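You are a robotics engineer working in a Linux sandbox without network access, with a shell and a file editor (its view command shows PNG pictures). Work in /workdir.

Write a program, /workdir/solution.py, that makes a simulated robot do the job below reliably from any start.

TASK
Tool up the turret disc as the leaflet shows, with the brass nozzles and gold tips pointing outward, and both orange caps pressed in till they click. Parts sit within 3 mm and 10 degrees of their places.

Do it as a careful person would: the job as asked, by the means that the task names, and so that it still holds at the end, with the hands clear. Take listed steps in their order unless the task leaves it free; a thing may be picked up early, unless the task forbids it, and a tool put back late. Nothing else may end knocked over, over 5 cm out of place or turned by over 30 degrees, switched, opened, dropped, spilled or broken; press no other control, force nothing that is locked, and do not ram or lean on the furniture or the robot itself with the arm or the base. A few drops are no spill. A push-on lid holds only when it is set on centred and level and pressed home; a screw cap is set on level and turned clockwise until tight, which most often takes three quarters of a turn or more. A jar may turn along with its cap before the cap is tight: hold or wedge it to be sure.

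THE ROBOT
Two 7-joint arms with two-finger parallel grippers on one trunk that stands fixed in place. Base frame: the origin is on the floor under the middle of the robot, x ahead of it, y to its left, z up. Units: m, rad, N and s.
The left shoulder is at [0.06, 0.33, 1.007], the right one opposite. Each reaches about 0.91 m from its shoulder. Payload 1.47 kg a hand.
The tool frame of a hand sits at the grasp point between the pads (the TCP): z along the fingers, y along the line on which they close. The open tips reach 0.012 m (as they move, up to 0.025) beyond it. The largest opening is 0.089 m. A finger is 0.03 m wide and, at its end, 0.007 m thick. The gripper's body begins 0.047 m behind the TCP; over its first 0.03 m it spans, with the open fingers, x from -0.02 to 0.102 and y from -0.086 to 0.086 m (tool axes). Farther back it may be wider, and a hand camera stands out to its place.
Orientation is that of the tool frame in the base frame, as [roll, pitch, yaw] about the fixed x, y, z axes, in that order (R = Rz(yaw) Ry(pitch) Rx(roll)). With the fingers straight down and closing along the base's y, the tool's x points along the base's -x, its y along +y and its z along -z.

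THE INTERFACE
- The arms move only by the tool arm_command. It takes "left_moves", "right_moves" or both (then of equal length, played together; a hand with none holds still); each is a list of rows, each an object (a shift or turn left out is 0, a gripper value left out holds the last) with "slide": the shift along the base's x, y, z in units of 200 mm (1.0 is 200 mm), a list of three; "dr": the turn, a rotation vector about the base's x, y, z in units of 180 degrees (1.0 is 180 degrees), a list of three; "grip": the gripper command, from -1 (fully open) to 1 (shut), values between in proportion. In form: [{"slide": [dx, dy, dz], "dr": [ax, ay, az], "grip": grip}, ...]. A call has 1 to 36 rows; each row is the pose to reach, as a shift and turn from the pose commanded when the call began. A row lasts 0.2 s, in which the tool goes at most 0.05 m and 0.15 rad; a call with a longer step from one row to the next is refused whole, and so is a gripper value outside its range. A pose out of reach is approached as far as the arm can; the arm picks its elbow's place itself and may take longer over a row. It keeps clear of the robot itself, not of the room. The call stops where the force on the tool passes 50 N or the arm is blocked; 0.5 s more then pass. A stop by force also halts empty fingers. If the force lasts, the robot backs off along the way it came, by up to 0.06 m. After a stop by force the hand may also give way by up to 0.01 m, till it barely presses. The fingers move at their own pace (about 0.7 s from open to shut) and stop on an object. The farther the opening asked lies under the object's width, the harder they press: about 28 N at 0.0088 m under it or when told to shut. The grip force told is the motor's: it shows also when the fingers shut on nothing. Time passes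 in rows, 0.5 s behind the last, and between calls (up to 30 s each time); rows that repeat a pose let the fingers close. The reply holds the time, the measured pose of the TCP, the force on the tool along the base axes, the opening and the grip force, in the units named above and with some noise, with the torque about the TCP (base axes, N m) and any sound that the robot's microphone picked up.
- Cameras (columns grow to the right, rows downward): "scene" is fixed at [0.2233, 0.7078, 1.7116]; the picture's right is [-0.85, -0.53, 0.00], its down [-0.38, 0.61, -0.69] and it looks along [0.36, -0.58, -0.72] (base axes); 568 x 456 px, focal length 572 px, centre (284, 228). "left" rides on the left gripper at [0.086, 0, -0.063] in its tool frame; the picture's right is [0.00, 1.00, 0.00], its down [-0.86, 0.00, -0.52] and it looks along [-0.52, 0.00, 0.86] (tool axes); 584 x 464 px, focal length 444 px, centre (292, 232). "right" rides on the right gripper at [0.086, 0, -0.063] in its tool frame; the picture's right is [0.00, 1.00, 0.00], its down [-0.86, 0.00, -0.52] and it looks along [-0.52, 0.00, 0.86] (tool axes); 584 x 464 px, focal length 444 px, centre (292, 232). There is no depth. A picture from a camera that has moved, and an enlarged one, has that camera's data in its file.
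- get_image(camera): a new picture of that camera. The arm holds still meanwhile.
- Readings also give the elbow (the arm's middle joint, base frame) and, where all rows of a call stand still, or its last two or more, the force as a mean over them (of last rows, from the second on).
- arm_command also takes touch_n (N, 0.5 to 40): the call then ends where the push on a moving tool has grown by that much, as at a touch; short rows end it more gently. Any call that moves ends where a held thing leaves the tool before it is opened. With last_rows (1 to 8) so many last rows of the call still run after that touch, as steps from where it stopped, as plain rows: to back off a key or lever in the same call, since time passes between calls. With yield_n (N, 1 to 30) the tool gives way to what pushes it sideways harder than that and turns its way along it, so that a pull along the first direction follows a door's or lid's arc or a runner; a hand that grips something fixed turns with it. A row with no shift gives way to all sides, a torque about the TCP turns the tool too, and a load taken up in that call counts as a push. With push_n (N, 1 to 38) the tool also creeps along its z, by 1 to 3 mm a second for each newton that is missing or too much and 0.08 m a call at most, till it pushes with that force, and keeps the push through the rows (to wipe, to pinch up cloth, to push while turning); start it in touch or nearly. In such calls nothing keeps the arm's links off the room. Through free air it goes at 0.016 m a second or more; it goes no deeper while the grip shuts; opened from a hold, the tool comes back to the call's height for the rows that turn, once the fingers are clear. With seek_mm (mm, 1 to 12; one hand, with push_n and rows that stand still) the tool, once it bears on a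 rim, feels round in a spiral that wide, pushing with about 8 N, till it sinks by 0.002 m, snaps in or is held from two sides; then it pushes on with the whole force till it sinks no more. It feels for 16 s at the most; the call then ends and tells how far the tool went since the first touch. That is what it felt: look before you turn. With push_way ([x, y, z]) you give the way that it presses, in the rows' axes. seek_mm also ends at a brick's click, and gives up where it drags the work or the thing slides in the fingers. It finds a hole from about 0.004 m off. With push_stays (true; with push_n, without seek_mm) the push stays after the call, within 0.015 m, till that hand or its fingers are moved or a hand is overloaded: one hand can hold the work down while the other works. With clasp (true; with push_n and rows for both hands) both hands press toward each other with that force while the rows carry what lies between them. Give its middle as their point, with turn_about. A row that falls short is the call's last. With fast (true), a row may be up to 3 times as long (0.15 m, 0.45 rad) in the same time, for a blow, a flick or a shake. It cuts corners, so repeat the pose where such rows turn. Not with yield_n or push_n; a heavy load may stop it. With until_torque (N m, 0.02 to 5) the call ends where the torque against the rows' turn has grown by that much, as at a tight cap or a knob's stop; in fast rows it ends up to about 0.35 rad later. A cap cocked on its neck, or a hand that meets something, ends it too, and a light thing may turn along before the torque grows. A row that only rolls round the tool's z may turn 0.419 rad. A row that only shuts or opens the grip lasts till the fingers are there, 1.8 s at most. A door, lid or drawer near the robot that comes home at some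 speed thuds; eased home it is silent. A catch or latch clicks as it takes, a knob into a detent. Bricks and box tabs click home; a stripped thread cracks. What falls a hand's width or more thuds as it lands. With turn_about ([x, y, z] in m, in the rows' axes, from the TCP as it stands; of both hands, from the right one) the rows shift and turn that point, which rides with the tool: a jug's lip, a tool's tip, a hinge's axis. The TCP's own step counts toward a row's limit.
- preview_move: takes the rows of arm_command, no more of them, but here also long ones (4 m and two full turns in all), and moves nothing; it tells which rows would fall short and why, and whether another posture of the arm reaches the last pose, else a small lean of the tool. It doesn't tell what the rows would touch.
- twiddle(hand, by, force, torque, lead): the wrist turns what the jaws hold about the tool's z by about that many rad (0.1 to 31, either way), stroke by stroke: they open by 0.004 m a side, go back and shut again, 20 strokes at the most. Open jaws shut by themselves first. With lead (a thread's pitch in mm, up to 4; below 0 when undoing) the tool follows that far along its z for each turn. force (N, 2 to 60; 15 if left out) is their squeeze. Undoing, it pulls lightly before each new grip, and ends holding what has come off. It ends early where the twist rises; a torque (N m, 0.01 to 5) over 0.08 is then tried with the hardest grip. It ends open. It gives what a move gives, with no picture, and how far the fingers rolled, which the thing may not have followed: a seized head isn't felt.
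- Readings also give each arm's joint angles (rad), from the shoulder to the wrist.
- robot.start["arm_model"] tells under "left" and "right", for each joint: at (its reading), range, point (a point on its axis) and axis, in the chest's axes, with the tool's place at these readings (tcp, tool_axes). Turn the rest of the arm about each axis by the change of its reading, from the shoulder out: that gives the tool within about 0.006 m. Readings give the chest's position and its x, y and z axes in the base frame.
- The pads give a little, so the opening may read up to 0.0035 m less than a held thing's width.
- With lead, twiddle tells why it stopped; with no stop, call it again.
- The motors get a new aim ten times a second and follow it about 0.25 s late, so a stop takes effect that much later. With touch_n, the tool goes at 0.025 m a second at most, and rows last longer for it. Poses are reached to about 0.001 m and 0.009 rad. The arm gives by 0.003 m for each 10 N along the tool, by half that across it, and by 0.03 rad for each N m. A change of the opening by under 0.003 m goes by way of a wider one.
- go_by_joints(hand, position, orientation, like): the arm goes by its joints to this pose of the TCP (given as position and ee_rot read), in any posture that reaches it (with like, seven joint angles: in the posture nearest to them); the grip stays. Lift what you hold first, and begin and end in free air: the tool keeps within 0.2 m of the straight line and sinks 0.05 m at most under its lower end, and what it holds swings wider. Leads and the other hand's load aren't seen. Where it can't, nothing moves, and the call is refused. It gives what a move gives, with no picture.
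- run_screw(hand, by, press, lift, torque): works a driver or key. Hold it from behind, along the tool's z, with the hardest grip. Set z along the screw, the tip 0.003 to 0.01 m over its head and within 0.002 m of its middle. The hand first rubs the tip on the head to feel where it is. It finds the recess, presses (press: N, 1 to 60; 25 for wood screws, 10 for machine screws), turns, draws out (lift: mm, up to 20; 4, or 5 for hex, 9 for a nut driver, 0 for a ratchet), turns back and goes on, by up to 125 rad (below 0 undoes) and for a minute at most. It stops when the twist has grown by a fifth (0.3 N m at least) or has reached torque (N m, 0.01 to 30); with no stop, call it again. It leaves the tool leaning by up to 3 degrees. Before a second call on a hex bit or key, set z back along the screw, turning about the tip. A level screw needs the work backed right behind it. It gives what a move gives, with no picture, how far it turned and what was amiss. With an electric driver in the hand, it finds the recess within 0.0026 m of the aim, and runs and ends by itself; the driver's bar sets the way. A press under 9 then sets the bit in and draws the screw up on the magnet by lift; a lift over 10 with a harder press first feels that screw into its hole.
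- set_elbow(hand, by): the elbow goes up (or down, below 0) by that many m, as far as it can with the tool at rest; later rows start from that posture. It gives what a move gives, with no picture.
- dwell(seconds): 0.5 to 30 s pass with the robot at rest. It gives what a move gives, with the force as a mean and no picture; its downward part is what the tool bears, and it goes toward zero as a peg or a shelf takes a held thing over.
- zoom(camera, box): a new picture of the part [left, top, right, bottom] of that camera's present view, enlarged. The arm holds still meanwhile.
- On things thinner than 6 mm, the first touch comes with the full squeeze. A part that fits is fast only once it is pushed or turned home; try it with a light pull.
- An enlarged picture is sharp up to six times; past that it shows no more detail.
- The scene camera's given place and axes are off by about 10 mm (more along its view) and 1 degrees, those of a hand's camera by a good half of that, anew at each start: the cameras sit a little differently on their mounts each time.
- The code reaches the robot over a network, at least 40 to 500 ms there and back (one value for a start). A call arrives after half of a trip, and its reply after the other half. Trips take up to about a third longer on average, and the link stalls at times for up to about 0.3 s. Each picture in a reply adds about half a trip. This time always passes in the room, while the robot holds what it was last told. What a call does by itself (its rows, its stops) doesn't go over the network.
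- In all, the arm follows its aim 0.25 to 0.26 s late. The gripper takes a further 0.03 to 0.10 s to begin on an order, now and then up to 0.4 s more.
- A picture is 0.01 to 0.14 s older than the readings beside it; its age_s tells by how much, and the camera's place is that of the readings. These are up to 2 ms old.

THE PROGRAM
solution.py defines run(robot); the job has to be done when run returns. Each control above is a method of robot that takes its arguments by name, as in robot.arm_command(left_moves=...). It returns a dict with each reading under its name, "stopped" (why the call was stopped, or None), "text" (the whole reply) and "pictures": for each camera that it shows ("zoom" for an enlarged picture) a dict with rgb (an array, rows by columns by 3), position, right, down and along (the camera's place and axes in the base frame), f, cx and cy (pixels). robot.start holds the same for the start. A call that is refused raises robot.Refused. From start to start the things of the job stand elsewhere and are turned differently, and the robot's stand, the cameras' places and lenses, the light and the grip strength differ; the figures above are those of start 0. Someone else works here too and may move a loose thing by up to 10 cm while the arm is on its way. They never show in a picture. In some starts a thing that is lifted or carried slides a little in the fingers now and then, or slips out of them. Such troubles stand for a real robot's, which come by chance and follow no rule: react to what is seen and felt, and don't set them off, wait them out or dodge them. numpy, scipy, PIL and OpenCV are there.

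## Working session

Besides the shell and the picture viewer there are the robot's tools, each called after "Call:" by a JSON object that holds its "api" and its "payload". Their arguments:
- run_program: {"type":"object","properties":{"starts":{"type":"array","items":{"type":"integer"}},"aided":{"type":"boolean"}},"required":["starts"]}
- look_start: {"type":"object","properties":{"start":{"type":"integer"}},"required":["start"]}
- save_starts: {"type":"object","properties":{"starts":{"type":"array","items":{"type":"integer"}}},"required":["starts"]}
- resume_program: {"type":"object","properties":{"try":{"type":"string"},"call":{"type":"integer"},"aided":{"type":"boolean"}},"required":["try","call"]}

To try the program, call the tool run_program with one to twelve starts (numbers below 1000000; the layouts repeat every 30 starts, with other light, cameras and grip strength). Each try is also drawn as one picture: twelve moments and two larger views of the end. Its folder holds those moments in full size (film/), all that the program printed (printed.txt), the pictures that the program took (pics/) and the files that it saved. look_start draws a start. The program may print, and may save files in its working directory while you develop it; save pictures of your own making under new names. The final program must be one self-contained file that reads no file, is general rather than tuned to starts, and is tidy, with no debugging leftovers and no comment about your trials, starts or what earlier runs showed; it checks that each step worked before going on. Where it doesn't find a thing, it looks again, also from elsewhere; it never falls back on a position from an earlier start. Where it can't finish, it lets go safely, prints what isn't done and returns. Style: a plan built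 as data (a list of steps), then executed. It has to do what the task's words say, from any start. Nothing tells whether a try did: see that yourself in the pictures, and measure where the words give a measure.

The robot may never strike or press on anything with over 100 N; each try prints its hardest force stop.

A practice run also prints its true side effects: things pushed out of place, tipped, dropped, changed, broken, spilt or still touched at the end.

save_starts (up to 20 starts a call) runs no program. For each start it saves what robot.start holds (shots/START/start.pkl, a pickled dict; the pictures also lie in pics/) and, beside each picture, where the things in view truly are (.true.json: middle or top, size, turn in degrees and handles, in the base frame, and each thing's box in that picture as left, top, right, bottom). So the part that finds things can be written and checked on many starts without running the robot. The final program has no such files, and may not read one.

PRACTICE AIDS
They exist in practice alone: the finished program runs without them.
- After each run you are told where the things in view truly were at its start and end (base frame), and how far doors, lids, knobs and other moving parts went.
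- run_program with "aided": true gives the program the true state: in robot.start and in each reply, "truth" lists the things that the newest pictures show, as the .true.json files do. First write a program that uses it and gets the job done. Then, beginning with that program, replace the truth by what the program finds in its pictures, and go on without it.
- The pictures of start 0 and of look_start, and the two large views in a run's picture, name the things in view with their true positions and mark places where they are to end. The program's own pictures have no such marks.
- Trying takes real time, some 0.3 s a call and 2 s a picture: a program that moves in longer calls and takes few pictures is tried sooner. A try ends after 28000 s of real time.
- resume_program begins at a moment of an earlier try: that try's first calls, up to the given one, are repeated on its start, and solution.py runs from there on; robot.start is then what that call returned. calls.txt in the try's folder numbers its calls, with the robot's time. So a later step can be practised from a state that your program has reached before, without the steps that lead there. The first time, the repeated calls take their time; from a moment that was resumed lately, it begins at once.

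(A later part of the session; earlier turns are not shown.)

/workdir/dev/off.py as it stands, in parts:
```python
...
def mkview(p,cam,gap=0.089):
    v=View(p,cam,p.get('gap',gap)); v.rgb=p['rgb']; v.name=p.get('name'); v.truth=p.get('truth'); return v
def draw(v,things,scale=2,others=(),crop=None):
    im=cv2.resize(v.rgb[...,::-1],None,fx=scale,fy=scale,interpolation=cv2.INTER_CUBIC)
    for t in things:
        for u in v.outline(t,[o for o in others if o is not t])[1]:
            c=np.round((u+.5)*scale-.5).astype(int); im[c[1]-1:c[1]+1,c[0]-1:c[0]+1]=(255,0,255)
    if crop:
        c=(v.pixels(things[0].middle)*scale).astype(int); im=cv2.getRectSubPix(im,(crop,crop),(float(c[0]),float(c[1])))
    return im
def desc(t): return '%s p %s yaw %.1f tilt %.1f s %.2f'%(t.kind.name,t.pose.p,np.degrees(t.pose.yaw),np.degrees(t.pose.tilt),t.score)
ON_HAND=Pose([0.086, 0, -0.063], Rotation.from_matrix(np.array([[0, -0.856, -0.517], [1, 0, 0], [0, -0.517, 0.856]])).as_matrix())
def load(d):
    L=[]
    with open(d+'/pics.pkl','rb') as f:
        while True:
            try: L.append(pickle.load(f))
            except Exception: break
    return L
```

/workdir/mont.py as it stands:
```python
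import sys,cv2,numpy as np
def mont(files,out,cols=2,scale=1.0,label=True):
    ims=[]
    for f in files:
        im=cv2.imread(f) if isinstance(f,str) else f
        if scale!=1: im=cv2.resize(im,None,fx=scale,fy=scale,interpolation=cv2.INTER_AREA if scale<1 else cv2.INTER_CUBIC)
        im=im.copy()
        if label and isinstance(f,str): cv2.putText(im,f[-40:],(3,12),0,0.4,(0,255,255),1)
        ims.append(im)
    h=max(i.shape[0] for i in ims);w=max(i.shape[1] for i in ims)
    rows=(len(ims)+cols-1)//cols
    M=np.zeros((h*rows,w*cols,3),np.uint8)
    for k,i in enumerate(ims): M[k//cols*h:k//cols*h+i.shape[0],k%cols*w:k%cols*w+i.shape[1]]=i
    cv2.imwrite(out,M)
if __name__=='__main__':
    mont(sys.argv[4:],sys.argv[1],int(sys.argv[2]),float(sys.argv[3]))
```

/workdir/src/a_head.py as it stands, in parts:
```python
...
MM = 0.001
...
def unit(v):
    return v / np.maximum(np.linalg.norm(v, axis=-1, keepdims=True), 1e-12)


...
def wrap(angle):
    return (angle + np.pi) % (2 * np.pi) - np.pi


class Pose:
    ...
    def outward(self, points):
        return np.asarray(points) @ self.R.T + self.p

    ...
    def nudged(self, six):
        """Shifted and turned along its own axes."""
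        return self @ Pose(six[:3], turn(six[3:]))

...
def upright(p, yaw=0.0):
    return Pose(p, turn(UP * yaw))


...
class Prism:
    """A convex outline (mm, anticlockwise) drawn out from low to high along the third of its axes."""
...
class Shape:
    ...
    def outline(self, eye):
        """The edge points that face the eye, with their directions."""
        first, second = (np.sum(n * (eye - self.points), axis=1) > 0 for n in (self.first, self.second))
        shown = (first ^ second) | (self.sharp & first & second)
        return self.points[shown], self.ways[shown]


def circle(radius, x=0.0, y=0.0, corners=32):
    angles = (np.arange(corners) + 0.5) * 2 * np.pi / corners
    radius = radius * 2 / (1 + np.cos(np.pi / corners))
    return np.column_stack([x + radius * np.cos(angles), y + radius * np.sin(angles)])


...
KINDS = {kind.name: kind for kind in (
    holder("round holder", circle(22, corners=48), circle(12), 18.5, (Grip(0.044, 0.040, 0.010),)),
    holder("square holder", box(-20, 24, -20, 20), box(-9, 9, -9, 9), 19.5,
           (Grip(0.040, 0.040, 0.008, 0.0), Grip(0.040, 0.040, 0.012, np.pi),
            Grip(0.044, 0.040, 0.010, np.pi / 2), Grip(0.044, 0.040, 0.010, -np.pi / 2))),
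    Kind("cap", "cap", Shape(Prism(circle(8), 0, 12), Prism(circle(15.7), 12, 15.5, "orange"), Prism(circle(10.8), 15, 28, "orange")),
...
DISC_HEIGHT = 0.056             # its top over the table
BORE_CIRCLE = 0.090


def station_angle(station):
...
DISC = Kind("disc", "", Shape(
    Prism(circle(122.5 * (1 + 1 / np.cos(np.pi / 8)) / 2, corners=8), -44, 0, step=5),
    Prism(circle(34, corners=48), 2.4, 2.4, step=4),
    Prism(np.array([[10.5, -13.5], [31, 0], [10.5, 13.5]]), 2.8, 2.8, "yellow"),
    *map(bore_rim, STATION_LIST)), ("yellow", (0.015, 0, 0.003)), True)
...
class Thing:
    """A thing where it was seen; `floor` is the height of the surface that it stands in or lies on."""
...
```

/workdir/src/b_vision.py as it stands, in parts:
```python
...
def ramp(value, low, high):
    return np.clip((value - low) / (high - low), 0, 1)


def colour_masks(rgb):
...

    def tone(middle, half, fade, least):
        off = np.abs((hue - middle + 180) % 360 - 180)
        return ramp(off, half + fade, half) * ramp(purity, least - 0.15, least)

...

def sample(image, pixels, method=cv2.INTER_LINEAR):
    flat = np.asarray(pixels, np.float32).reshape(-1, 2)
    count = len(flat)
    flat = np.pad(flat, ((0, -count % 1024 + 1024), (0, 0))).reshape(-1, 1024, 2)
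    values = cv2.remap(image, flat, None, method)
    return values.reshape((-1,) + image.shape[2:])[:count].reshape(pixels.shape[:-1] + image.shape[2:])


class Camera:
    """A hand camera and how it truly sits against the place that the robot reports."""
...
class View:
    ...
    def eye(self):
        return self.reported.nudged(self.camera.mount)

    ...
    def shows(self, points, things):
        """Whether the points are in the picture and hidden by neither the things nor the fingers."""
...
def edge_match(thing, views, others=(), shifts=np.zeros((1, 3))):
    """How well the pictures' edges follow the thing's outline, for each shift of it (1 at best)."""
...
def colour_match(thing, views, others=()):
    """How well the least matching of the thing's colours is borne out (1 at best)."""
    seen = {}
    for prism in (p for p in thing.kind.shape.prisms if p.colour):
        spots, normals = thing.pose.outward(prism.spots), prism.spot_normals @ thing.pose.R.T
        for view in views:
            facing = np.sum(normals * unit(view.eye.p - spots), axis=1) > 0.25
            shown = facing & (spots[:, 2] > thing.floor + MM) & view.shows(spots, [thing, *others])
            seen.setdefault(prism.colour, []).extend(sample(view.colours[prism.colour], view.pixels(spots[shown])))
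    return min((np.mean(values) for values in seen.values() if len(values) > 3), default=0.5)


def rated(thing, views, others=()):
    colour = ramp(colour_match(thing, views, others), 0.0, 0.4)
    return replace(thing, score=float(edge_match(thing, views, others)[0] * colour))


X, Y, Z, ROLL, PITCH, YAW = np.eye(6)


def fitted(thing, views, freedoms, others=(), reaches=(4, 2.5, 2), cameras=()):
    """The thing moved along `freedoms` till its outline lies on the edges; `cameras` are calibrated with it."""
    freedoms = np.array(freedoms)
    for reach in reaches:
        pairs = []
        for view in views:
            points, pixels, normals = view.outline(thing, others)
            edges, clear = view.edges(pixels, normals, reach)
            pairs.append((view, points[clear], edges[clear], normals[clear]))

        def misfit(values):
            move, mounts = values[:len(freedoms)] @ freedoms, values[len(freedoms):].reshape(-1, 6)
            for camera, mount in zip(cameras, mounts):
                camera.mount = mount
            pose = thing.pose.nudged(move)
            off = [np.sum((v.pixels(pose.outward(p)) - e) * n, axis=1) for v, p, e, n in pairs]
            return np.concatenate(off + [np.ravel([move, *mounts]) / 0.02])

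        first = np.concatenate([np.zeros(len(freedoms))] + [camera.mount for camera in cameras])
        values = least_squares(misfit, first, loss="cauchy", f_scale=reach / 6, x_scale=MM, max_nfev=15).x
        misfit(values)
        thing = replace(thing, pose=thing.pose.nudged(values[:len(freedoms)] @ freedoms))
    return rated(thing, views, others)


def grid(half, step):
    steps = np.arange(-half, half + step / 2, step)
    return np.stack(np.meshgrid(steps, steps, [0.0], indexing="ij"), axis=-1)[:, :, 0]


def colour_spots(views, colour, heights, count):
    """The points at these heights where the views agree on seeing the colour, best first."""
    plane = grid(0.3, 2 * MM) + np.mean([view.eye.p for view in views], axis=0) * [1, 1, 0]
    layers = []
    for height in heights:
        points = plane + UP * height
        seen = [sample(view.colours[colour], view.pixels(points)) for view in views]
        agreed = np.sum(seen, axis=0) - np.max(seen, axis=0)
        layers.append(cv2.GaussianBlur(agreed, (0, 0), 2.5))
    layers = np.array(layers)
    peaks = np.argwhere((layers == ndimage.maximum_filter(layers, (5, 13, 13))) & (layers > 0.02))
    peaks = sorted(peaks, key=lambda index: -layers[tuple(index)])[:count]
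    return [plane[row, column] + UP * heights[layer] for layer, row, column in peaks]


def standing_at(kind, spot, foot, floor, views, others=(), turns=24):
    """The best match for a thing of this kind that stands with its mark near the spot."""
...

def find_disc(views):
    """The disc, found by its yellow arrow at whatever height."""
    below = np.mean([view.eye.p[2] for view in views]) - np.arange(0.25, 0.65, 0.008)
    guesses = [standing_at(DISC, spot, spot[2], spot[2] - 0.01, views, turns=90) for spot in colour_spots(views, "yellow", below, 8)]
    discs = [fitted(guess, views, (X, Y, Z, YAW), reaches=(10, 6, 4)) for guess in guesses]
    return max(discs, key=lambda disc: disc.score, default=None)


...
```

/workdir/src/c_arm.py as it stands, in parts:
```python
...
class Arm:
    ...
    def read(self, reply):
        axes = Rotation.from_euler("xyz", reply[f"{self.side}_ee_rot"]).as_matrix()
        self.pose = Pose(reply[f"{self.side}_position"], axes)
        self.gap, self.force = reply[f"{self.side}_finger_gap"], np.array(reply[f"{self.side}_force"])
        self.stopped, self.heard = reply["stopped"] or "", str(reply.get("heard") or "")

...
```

```bash
cd /workdir; python - <<'E'
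s=open('src/b_vision.py').read()
a=s.index('def fitted('); b=s.index('def grid(')
s=s[:a]+'''def edge_pairs(thing, view, others, reach):
    """The thing's outline points, each with the picture's edge next to it."""
    points, pixels, normals = view.outline(thing, others)
    edges, clear = view.edges(pixels, normals, reach)
    return view, points[clear], edges[clear], normals[clear]


def adjusted(thing, pairs, freedoms, slack, cameras=()):
    """The thing moved along `freedoms` to bring the pairs together; the cameras' mounts are solved with it."""
    freedoms = np.array(freedoms)

    def misfit(values):
        move, mounts = values[:len(freedoms)] @ freedoms, values[len(freedoms):].reshape(-1, 6)
        for camera, mount in zip(cameras, mounts):
            camera.mount = mount
        pose = thing.pose.nudged(move)
        off = [np.sum((view.pixels(pose.outward(points)) - edges) * normals, axis=1) for view, points, edges, normals in pairs]
        return np.concatenate(off + [np.ravel([move, *mounts]) / 0.05])

    first = np.concatenate([np.zeros(len(freedoms))] + [camera.mount for camera in cameras])
    values = least_squares(misfit, first, loss="cauchy", f_scale=slack, x_scale=MM, max_nfev=20).x
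    misfit(values)
    return replace(thing, pose=thing.pose.nudged(values[:len(freedoms)] @ freedoms))


def fitted(thing, views, freedoms, others=(), reaches=(4, 2.5, 2)):
    """The thing moved along `freedoms` till its outline lies on the pictures' edges."""
    for reach in reaches:
        thing = adjusted(thing, [edge_pairs(thing, view, others, reach) for view in views], freedoms, reach / 6)
    return rated(thing, views, others)


def calibrated(disc, views):
    """The disc's place, solved together with the mounts of the cameras that took the views."""
    pairs = []
    shifts = grid(30 * MM, 1.5 * MM).reshape(-1, 3)
    for view in views:
        alone = replace(disc, pose=disc.pose + shifts[edge_match(disc, [view], (), shifts).argmax()], floor=disc.floor - 0.02)
        alone = fitted(alone, [view], np.eye(6), reaches=(12, 8, 4, 2))
        if alone.score > SURE:
            pairs.append(edge_pairs(alone, view, (), 2))
    cameras = list(dict.fromkeys(view.camera for view in views))
    for slack in (20, 2, 0.3):
        disc = adjusted(disc, pairs, (X, Y, Z, YAW), slack, cameras)
    return rated(replace(disc, floor=disc.pose.p[2] - 0.01), views)


'''+s[b:]
s=s.replace('X, Y, Z, ROLL, PITCH, YAW = np.eye(6)','X, Y, Z, ROLL, PITCH, YAW = np.eye(6)\nSURE = 0.4                      # the score from which a match counts')
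open('src/b_vision.py','w').write(s)
s=open('src/a_head.py').read()
s=s.replace('2.8, 2.8, "yellow")','2.8, 2.8)')
s=s.replace('''Prism(circle(122.5 * (1 + 1 / np.cos(np.pi / 8)) / 2, corners=8), -44, 0, step=5),''','''Prism(OCTAGON, -44, 0, step=10, drawn=False), Prism(OCTAGON, 0, 0, step=5),''')
s=s.replace('''BORE_CIRCLE = 0.090
''','''BORE_CIRCLE = 0.090
OCTAGON = circle(122.5 * (1 + 1 / np.cos(np.pi / 8)) / 2, corners=8)
''')
open('src/a_head.py','w').write(s)
s=open('src/b_vision.py').read()
s=s.replace("if len(values) > 3), default=0.5)","if len(values) > 3), default=1.0)")
open('src/b_vision.py','w').write(s)
E
cat >> dev/off.py <<'E'
TRUE={'round holder':[(0.5978,0.40,180),(0.5978,0.24,90),(0.6826,0.32,0)],'square holder':[(0.5978,0.32,-90),(0.6826,0.24,180),(0.6826,0.40,180)],'cap':[(0.8,0.285,0),(0.8,0.355,0)],
'red sleeve':[(0.585,-0.32,0)],'yellow sleeve':[(0.585,-0.395,0)],'green sleeve':[(0.585,-0.245,0)],'spot drill':[(0.755,-0.245,0)],'twist drill':[(0.755,-0.32,0)],'reamer':[(0.755,-0.395,0)],
'roughing tool':[(0.67,-0.395,180)],'finishing tool':[(0.67,-0.245,180)],'chamfering tool':[(0.67,-0.32,180)]}
def true_things(): return [Thing(KINDS[k],upright([x,y,0.74+KINDS[k].racked[0]],np.radians(a)),0.74+sum(KINDS[k].racked)) for k in TRUE for x,y,a in TRUE[k]]
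E
cat > dev/t3.py <<'E'
exec(open('/workdir/dev/off.py').read())
M={}; S={}
for d in sorted(glob.glob('runs/01[23]_*')):
    L=load(d); C={s:Camera(ON_HAND) for s in('left','right')}
    V=[mkview(p,C[p['side']]) for p in L[:21]]; t0=time.time()
    disc=Thing(DISC,upright([0.667,-0.008,0.802],np.pi+0.01),0.79)
    d1=calibrated(disc,V[3:8]); d2=calibrated(disc,V[12:17]); disc=calibrated(d1,V[:8]+V[12:17])
    print(d,*[((x.pose.p-[0.66,0,0.796])*1e3).round(1) for x in (d1,d2,disc)],round(disc.score,2),C['left'].mount*1e3,C['right'].mount*1e3,round(time.time()-t0))
    M[d]={s:C[s].mount for s in C}
    T=true_things()
    def add(key,v,spots):
        img=cv2.GaussianBlur(v.rgb.astype(np.float32),(0,0),0.8); c=sample(img,v.pixels(spots))
        if len(c)<3: return
        h,_,val=cv2.cvtColor(c[None],cv2.COLOR_RGB2HSV)[0].T; pur=(val-c.min(1))/(val+12); light=val/np.percentile(img.max(2),70)
        S.setdefault(key,[]).append([np.median((h+60)%360-60),np.median(pur),np.median(light)])
    for t in T:
        for v in (V[8:12] if t.pose.p[1]>0 else V[17:21]):
            for p in t.kind.shape.prisms:
                if p.colour:
                    spots,normals=t.pose.outward(p.spots),p.spot_normals@t.pose.R.T
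                    ok=(np.sum(normals*unit(v.eye.p-spots),1)>0.25)&(spots[:,2]>t.floor+MM)&v.shows(spots,T)
                    add((t.kind.name,p.colour),v,spots[ok])
    for v in V[:3]: add(('arrow',''),v,disc.pose.outward(grid(.003,.001).reshape(-1,3)+[0.017,0,0.003])); add(('hub',''),v,disc.pose.outward(grid(.003,.001).reshape(-1,3)+[-0.005,0,0.003]))
    for v in V[17:21]: add(('wood',''),v,grid(.01,.002).reshape(-1,3)+[0.625,-0.285,0.772]); add(('table',''),v,grid(.01,.002).reshape(-1,3)+[0.66,-0.17,0.74])
pickle.dump(M,open('dev/mounts.pkl','wb'))
for k,v in S.items(): print('%-16s %-7s'%k,*[np.percentile(np.array(v)[:,i],[0,10,50,90,100]).round(2 if i else 0) for i in range(3)])
E
python dev/t3.py
```

```text
runs/012_start0 [ 0.7 -0.1 -0.9] [-0.3  0.2 -0.4] [-0.1  0.1 -0.6] 0.85 [-4.9259  4.6052  5.2116 -3.293   4.8602  1.6833] [ 1.3788 -4.8178 -3.6461  9.5522  1.0356  4.1226] 4
runs/012_start1 [ 0.1 -0.7 -0. ] [-0.7 -0.2 -0.2] [-0.1 -0.6 -0.1] 0.84 [-2.2741  8.2201  7.0481 -7.4925 -4.0424 -0.1992] [ -7.0103   0.157  -12.293   10.9187   5.2286  -0.2925] 5
runs/013_start10 [ 0.4 -0.7 -0.1] [ 0.1  0.6 -0.3] [ 0.2  0.5 -0.2] 0.83 [ 2.0622 -1.827   1.7961 -1.2101 -7.8307 -5.9882] [ 4.4982 -1.0732  4.3498  5.0523 -0.2398 -7.5372] 4
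runs/013_start12 [-0.4 -0.9 -0.2] [-0.2 -0.2 -0.2] [-0.3 -0.5  0. ] 0.86 [ 4.5196 -9.5596  0.456  -3.0467  4.7452  3.3593] [6.6411 1.8233 0.9853 9.2951 4.0011 5.3282] 3
runs/013_start14 [ 0.1 -0.4 -0.2] [-0.7  0.2 -0.5] [-0.2 -0.3 -0.2] 0.87 [ 1.557   6.0421 -3.4341 -2.6088 -0.8362 -6.0658] [ 2.8636  2.5762  0.4922 -8.2886  5.8557 -2.8496] 3
runs/013_start16 [ 0.7 -0.5 -0.3] [-0.4  0.1 -0. ] [-0.2  0.   0. ] 0.84 [ 4.2057 -2.4564  0.9848  1.9152 -0.7383  6.5944] [-5.2661 -4.1036 -4.067  10.6888 -3.8244  3.7299] 3
runs/013_start2 [ 0.7 -0.3 -0.2] [-0.6  0.3 -0.3] [-0.1  0.1 -0.1] 0.88 [-0.6789  5.2291 -6.2097  3.9907 10.2675  5.1181] [  0.731   -1.9337  -7.6259 -11.0701   4.9788  -3.7363] 3
runs/013_start4 [-0.1 -0.8 -0.1] [ 0.2  0.5 -0.2] [0.1 0.3 0. ] 0.86 [-0.2034  6.9264 -1.9885  2.9344  1.6645 -3.0657] [-6.6878  4.3989  4.6293 -3.4692 -3.6346  0.2633] 3
runs/013_start6 [ 0.2  0.7 -0.1] [ 0.  -0.5 -0.1] [ 0.2  0.5 -0.3] 0.85 [-0.1681 -2.5945 10.6625  5.37    7.7112 -6.6738] [ 4.8148  0.5228 -0.7963 -1.2011  5.1044  0.2311] 3
runs/013_start8 [ 0.5 -0.1 -0.1] [-0.5 -0.2 -0.2] [-0.3 -0.2 -0.3] 0.86 [ 4.5451  4.0961  9.0267  3.8218 -3.0064 -1.1631] [ 0.0714 -0.0692 -6.9028  4.6182 -1.6731  2.359 ] 3
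round holder     yellow  [37. 39. 42. 44. 46.] [0.39 0.51 0.61 0.71 0.76] [0.36 0.51 0.67 0.86 1.13]
square holder    yellow  [36. 39. 42. 43. 44.] [0.38 0.49 0.61 0.69 0.72] [0.31 0.48 0.65 0.82 0.96]
cap              orange  [20. 22. 25. 27. 28.] [0.62 0.7  0.81 0.87 0.89] [0.76 0.97 1.28 1.54 1.72]
red sleeve       red     [4. 5. 6. 8. 8.] [0.66 0.7  0.74 0.79 0.81] [1.01 1.05 1.1  1.16 1.18]
yellow sleeve    yellow  [41. 44. 46. 47. 48.] [0.67 0.75 0.81 0.85 0.86] [1.18 1.23 1.3  1.36 1.41]
green sleeve     green   [119. 124. 134. 137. 138.] [0.43 0.49 0.6  0.67 0.69] [0.64 0.73 0.83 0.92 0.99]
spot drill       red     [13. 14. 19. 23. 24.] [0.85 0.86 0.88 0.9  0.91] [0.5  0.52 0.67 0.73 0.77]
twist drill      yellow  [42. 42. 44. 46. 46.] [0.79 0.81 0.85 0.87 0.88] [0.59 0.63 0.77 0.86 0.97]
reamer           green   [ 63.  70.  91. 107. 113.] [0.56 0.61 0.69 0.77 0.78] [0.32 0.34 0.39 0.51 0.61]
roughing tool    dark    [12. 19. 34. 38. 44.] [0.19 0.33 0.52 0.72 0.76] [0.05 0.08 0.2  0.31 0.39]
roughing tool    yellow  [34. 36. 39. 46. 51.] [0.31 0.55 0.72 0.82 0.84] [0.71 0.77 1.22 1.46 1.48]
finishing tool   silver  [ 17.  33.  39.  43. 136.] [0.   0.03 0.24 0.74 0.77] [0.41 0.48 0.7  1.48 1.54]
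finishing tool   yellow  [34. 36. 40. 46. 46.] [0.77 0.78 0.83 0.88 0.89] [0.68 0.7  0.74 0.96 1.07]
chamfering tool  blue    [ 16.  44. 213. 218. 223.] [0.17 0.33 0.61 0.73 0.76] [0.05 0.07 0.37 1.18 1.29]
chamfering tool  yellow  [33. 37. 40. 46. 57.] [0.25 0.28 0.83 0.86 0.88] [0.75 0.8  1.02 1.53 1.6 ]
arrow                    [42. 43. 45. 47. 47.] [0.5  0.55 0.64 0.73 0.75] [1.1  1.25 1.33 1.42 1.46]
hub                      [-19. 205. 236. 257. 297.] [0.04 0.05 0.08 0.12 0.13] [0.65 0.66 0.79 0.87 0.89]
wood                     [31. 32. 34. 36. 37.] [0.42 0.43 0.48 0.52 0.56] [0.88 0.89 0.92 0.97 1.  ]
table                    [34. 36. 39. 41. 42.] [0.25 0.26 0.28 0.35 0.38] [0.64 0.68 0.88 0.96 1.  ]
```

```bash
cd /workdir; python - <<'E'
s=open('src/b_vision.py').read()
a=s.index('    def tone('); b=s.index('def sample(')
s=s[:a]+'''    def tone(first, last, fade, least):
        off = np.abs((hue - (first + last) / 2 + 180) % 360 - 180) - (last - first) / 2
        return ramp(off, fade, 0) * ramp(purity, least - 0.2, least)

    blue = tone(190, 240, 15, 0.55)
    return {"red": tone(-15, 20, 10, 0.65), "orange": tone(18, 30, 6, 0.7), "yellow": tone(40, 54, 7, 0.62),
            "green": tone(80, 160, 25, 0.5), "blue": blue,
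            "dark": ramp(light, 0.5, 0.3) * (1 - blue), "silver": ramp(light, 0.3, 0.5) * (1 - blue)}


'''+s[b:]
s=s.replace('''        layers.append(cv2.GaussianBlur(agreed, (0, 0), 2.5))''','''        layers.append(cv2.GaussianBlur(agreed, (0, 0), 2.5) - cv2.GaussianBlur(agreed, (0, 0), 12))''')
s=s.replace("def colour_spots(views, colour, heights, count):","def colour_spots(views, colour, heights, centre, count):")
s=s.replace("grid(0.3, 2 * MM) + np.mean([view.eye.p for view in views], axis=0) * [1, 1, 0]","grid(0.2, 2 * MM) + centre * [1, 1, 0]")
a=s.index('def find_disc(')
s=s[:a]+'''def find_disc(views, centre):
    """The disc, found by its yellow arrow at whatever height."""
    spots = colour_spots(views, "yellow", centre[2] + np.arange(-0.2, 0.2, 0.008), centre, 6)
    guesses = [standing_at(DISC, spot, spot[2], spot[2] - 0.01, views[:2], turns=72) for spot in spots]
    discs = [fitted(guess, views, (X, Y, Z, YAW), reaches=(10, 6, 4)) for guess in guesses]
    return max(discs, key=lambda disc: disc.score, default=None)


def find_racked(kinds, views, centre, table):
    """The parts of these kinds that stand in racks; each spot goes to the kind that matches it best."""
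    matches = []
    for kind in kinds:
        foot = table + kind.racked[0]
        colour, mark = kind.mark
        for spot in colour_spots(views, colour, [foot + mark[2]], centre, 12):
            guess = standing_at(kind, spot, foot, foot + kind.racked[1], views)
            if guess.score > SURE / 2:
                matches.append(fitted(guess, views, (X, Y, YAW) if kind.keyed else (X, Y)))
    found = []
    for match in sorted(matches, key=lambda thing: -thing.score):
        if match.score > SURE and all(np.linalg.norm((match.middle - other.middle)[:2]) > 0.025 for other in found):
            found.append(match)
    return found
'''
open('src/b_vision.py','w').write(s)
E
cat > dev/t2.py <<'E'
exec(open('/workdir/dev/off.py').read())
M=pickle.load(open('dev/mounts.pkl','rb')); S={}; SURE=0.25
for d in sorted(M):
    L=load(d); C={s:Camera(ON_HAND) for s in('left','right')}
    V=[mkview(p,C[p['side']]) for p in L[:21]]; t0=time.time()
    disc=find_disc(V[:3],np.array([0.64,0,0.75])); print(d,desc(disc),round(time.time()-t0))
    for s in C: C[s].mount=M[d][s]
    for vs,y in ((V[8:12],0.32),(V[17:21],-0.32)):
        for t in find_racked(KINDS.values(),vs,np.array([0.69,y,0.78]),0.74):
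            T=min(TRUE[t.kind.name],key=lambda a:np.hypot(*(t.pose.p[:2]-a[:2]))); e=(t.pose.p[:2]-T[:2])*1e3
            if np.hypot(*e)>5: print('   false',desc(t))
            else: S.setdefault((t.kind.name,T),[]).append([*e,np.degrees(wrap(t.pose.yaw-np.radians(T[2]))),t.score,colour_match(t,vs)])
print(time.time()-t0)
for k,v in sorted(S.items()):
    v=np.array(v); print('%-16s'%k[0],len(v),'mean',v.mean(0).round(2),'sd',v.std(0)[:3].round(2),'min',v.min(0)[3:].round(2))
E
python dev/t2.py
```

```text
runs/012_start0 disc p [ 0.6635 -0.0053  0.8003] yaw -179.9 tilt 0.0 s 0.88 3
   false twist drill p [ 0.4942 -0.4812  0.748 ] yaw 0.0 tilt 0.0 s 0.53
runs/012_start1 disc p [ 0.6676 -0.0096  0.8027] yaw -179.9 tilt 0.0 s 0.88 2
runs/013_start10 disc p [0.6585 0.0001 0.7975] yaw 179.7 tilt 0.0 s 0.90 2
runs/013_start12 disc p [0.6556 0.0092 0.7964] yaw -179.8 tilt 0.0 s 0.90 2
runs/013_start14 disc p [ 0.6664 -0.003   0.7922] yaw 179.6 tilt 0.0 s 0.89 2
runs/013_start16 disc p [0.6588 0.0051 0.7968] yaw -179.7 tilt 0.0 s 0.88 3
   false twist drill p [0.4906 0.5107 0.748 ] yaw 0.0 tilt 0.0 s 0.73
   false yellow sleeve p [ 0.4837 -0.5219  0.75  ] yaw 0.0 tilt 0.0 s 0.57
   false round holder p [ 0.497  -0.4827  0.748 ] yaw -15.0 tilt 0.0 s 0.32
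runs/013_start2 disc p [0.6647 0.0015 0.7894] yaw -179.8 tilt 0.0 s 0.89 3
   false twist drill p [ 0.497  -0.1614  0.748 ] yaw 0.0 tilt 0.0 s 0.53
   false spot drill p [ 0.8786 -0.1785  0.748 ] yaw 0.0 tilt 0.0 s 0.28
runs/013_start4 disc p [ 0.6653 -0.0022  0.7937] yaw 179.8 tilt 0.0 s 0.90 2
   false twist drill p [0.4819 0.4962 0.748 ] yaw 0.0 tilt 0.0 s 0.35
runs/013_start6 disc p [0.6574 0.0052 0.8058] yaw 179.7 tilt 0.0 s 0.90 2
   false twist drill p [ 0.4887 -0.1443  0.748 ] yaw 0.0 tilt 0.0 s 0.64
runs/013_start8 disc p [0.6636 0.0014 0.8044] yaw 179.9 tilt 0.0 s 0.91 2
27.777873039245605
cap              10 mean [-0.06 -0.47  0.    0.85  0.88] sd [0.35 0.4  0.  ] min [0.83 0.83]
cap              10 mean [ 0.04 -0.48  0.    0.86  0.92] sd [0.26 0.47 0.  ] min [0.84 0.9 ]
chamfering tool  10 mean [-0.41 -0.08 -0.08  0.75  0.56] sd [0.37 0.45 0.86] min [0.71 0.43]
finishing tool   10 mean [-0.42  0.01 -0.29  0.57  0.71] sd [0.42 0.35 0.39] min [0.54 0.54]
green sleeve     10 mean [-0.51  0.13  0.    0.9   0.96] sd [0.37 0.44 0.  ] min [0.88 0.88]
reamer           10 mean [-0.23 -0.27  0.    0.55  0.89] sd [0.36 0.57 0.  ] min [0.45 0.63]
red sleeve       10 mean [-0.57 -0.1   0.    0.89  1.  ] sd [0.43 0.44 0.  ] min [0.84 0.99]
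roughing tool    10 mean [-0.54 -0.2   0.47  0.66  0.54] sd [0.36 0.36 0.15] min [0.47 0.27]
round holder     10 mean [-0.41 -0.39 -0.86  0.77  0.71] sd [0.33 0.38 0.91] min [0.71 0.57]
round holder     10 mean [-0.32 -0.23 -0.39  0.74  0.66] sd [0.34 0.45 0.73] min [0.71 0.52]
round holder     10 mean [-0.06 -0.51  1.88  0.74  0.71] sd [0.29 0.5  1.59] min [0.71 0.57]
spot drill       10 mean [-0.02  0.34  0.    0.64  0.91] sd [0.39 0.41 0.  ] min [0.59 0.78]
square holder    10 mean [-0.33 -0.43 -0.05  0.77  0.69] sd [0.37 0.41 0.18] min [0.72 0.61]
square holder    10 mean [-0.14 -0.53 -0.23  0.75  0.53] sd [0.35 0.41 0.16] min [0.71 0.4 ]
square holder    10 mean [-0.09 -0.09  0.16  0.74  0.69] sd [0.19 0.36 0.24] min [0.71 0.51]
twist drill      10 mean [ 0.14 -0.06  0.    0.63  0.99] sd [0.41 0.35 0.  ] min [0.6  0.97]
yellow sleeve    10 mean [-0.47 -0.15  0.    0.9   0.97] sd [0.45 0.44 0.  ] min [0.84 0.89]
```

```bash
cd /workdir; cat > dev/t4.py <<'E'
exec(open('/workdir/dev/off.py').read())
M={'left':np.array([-0.00482,0.00428,0.00462,-0.00263,0.00464,-0.0003]),'right':np.array([0.00149,-0.00498,-0.00398,0.00822,0.00044,0.00013])}
C={s:Camera(ON_HAND) for s in M}
for s in M: C[s].mount=M[s]
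log=pickle.load(open('runs/007_start0/log.pkl','rb'))
V={p['name']:mkview(p,C[p['side']]) for p in log if '_t' in p['name']}
T=true_things(); ims=[]
for i,names in ((0,'l_t3 l_t2'),(1,'l_t2 l_t3'),(3,'l_t2 l_t3'),(11,'r_t2 r_t3'),(12,'r_t2 r_t4'),(13,'r_t2 r_t4'),(6,'l_t2 l_t3'),(8,'r_t2 r_t3')):
    t=T[i]; vs=[v for k,v in V.items() if k[0]==names[0]]
    t=fitted(t,vs,(X,Y,YAW) if t.kind.keyed else (X,Y),T[:i]+T[i+1:]); print(desc(t))
    for n in names.split():
        v=V[n]; im=draw(v,[t],6); c=v.pixels(t.pose.outward(t.kind.mark[1]))*6; ims.append(cv2.getRectSubPix(im,(400,400),(float(c[0]),float(c[1]))))
mont(ims,'pics/m1.png',4)
E
python dev/t4.py
```

```text
round holder p [0.5974 0.3999 0.748 ] yaw -179.9 tilt 0.0 s 0.68
round holder p [0.5979 0.2395 0.748 ] yaw 89.1 tilt 0.0 s 0.73
square holder p [0.5977 0.3196 0.748 ] yaw -90.1 tilt 0.0 s 0.78
spot drill p [ 0.7546 -0.2442  0.748 ] yaw 0.0 tilt 0.0 s 0.70
twist drill p [ 0.7551 -0.3195  0.748 ] yaw 0.0 tilt 0.0 s 0.71
reamer p [ 0.7553 -0.3946  0.748 ] yaw 0.0 tilt 0.0 s 0.61
cap p [0.8005 0.285  0.748 ] yaw 0.0 tilt 0.0 s 0.83
red sleeve p [ 0.5845 -0.3202  0.75  ] yaw 0.0 tilt 0.0 s 0.90
```

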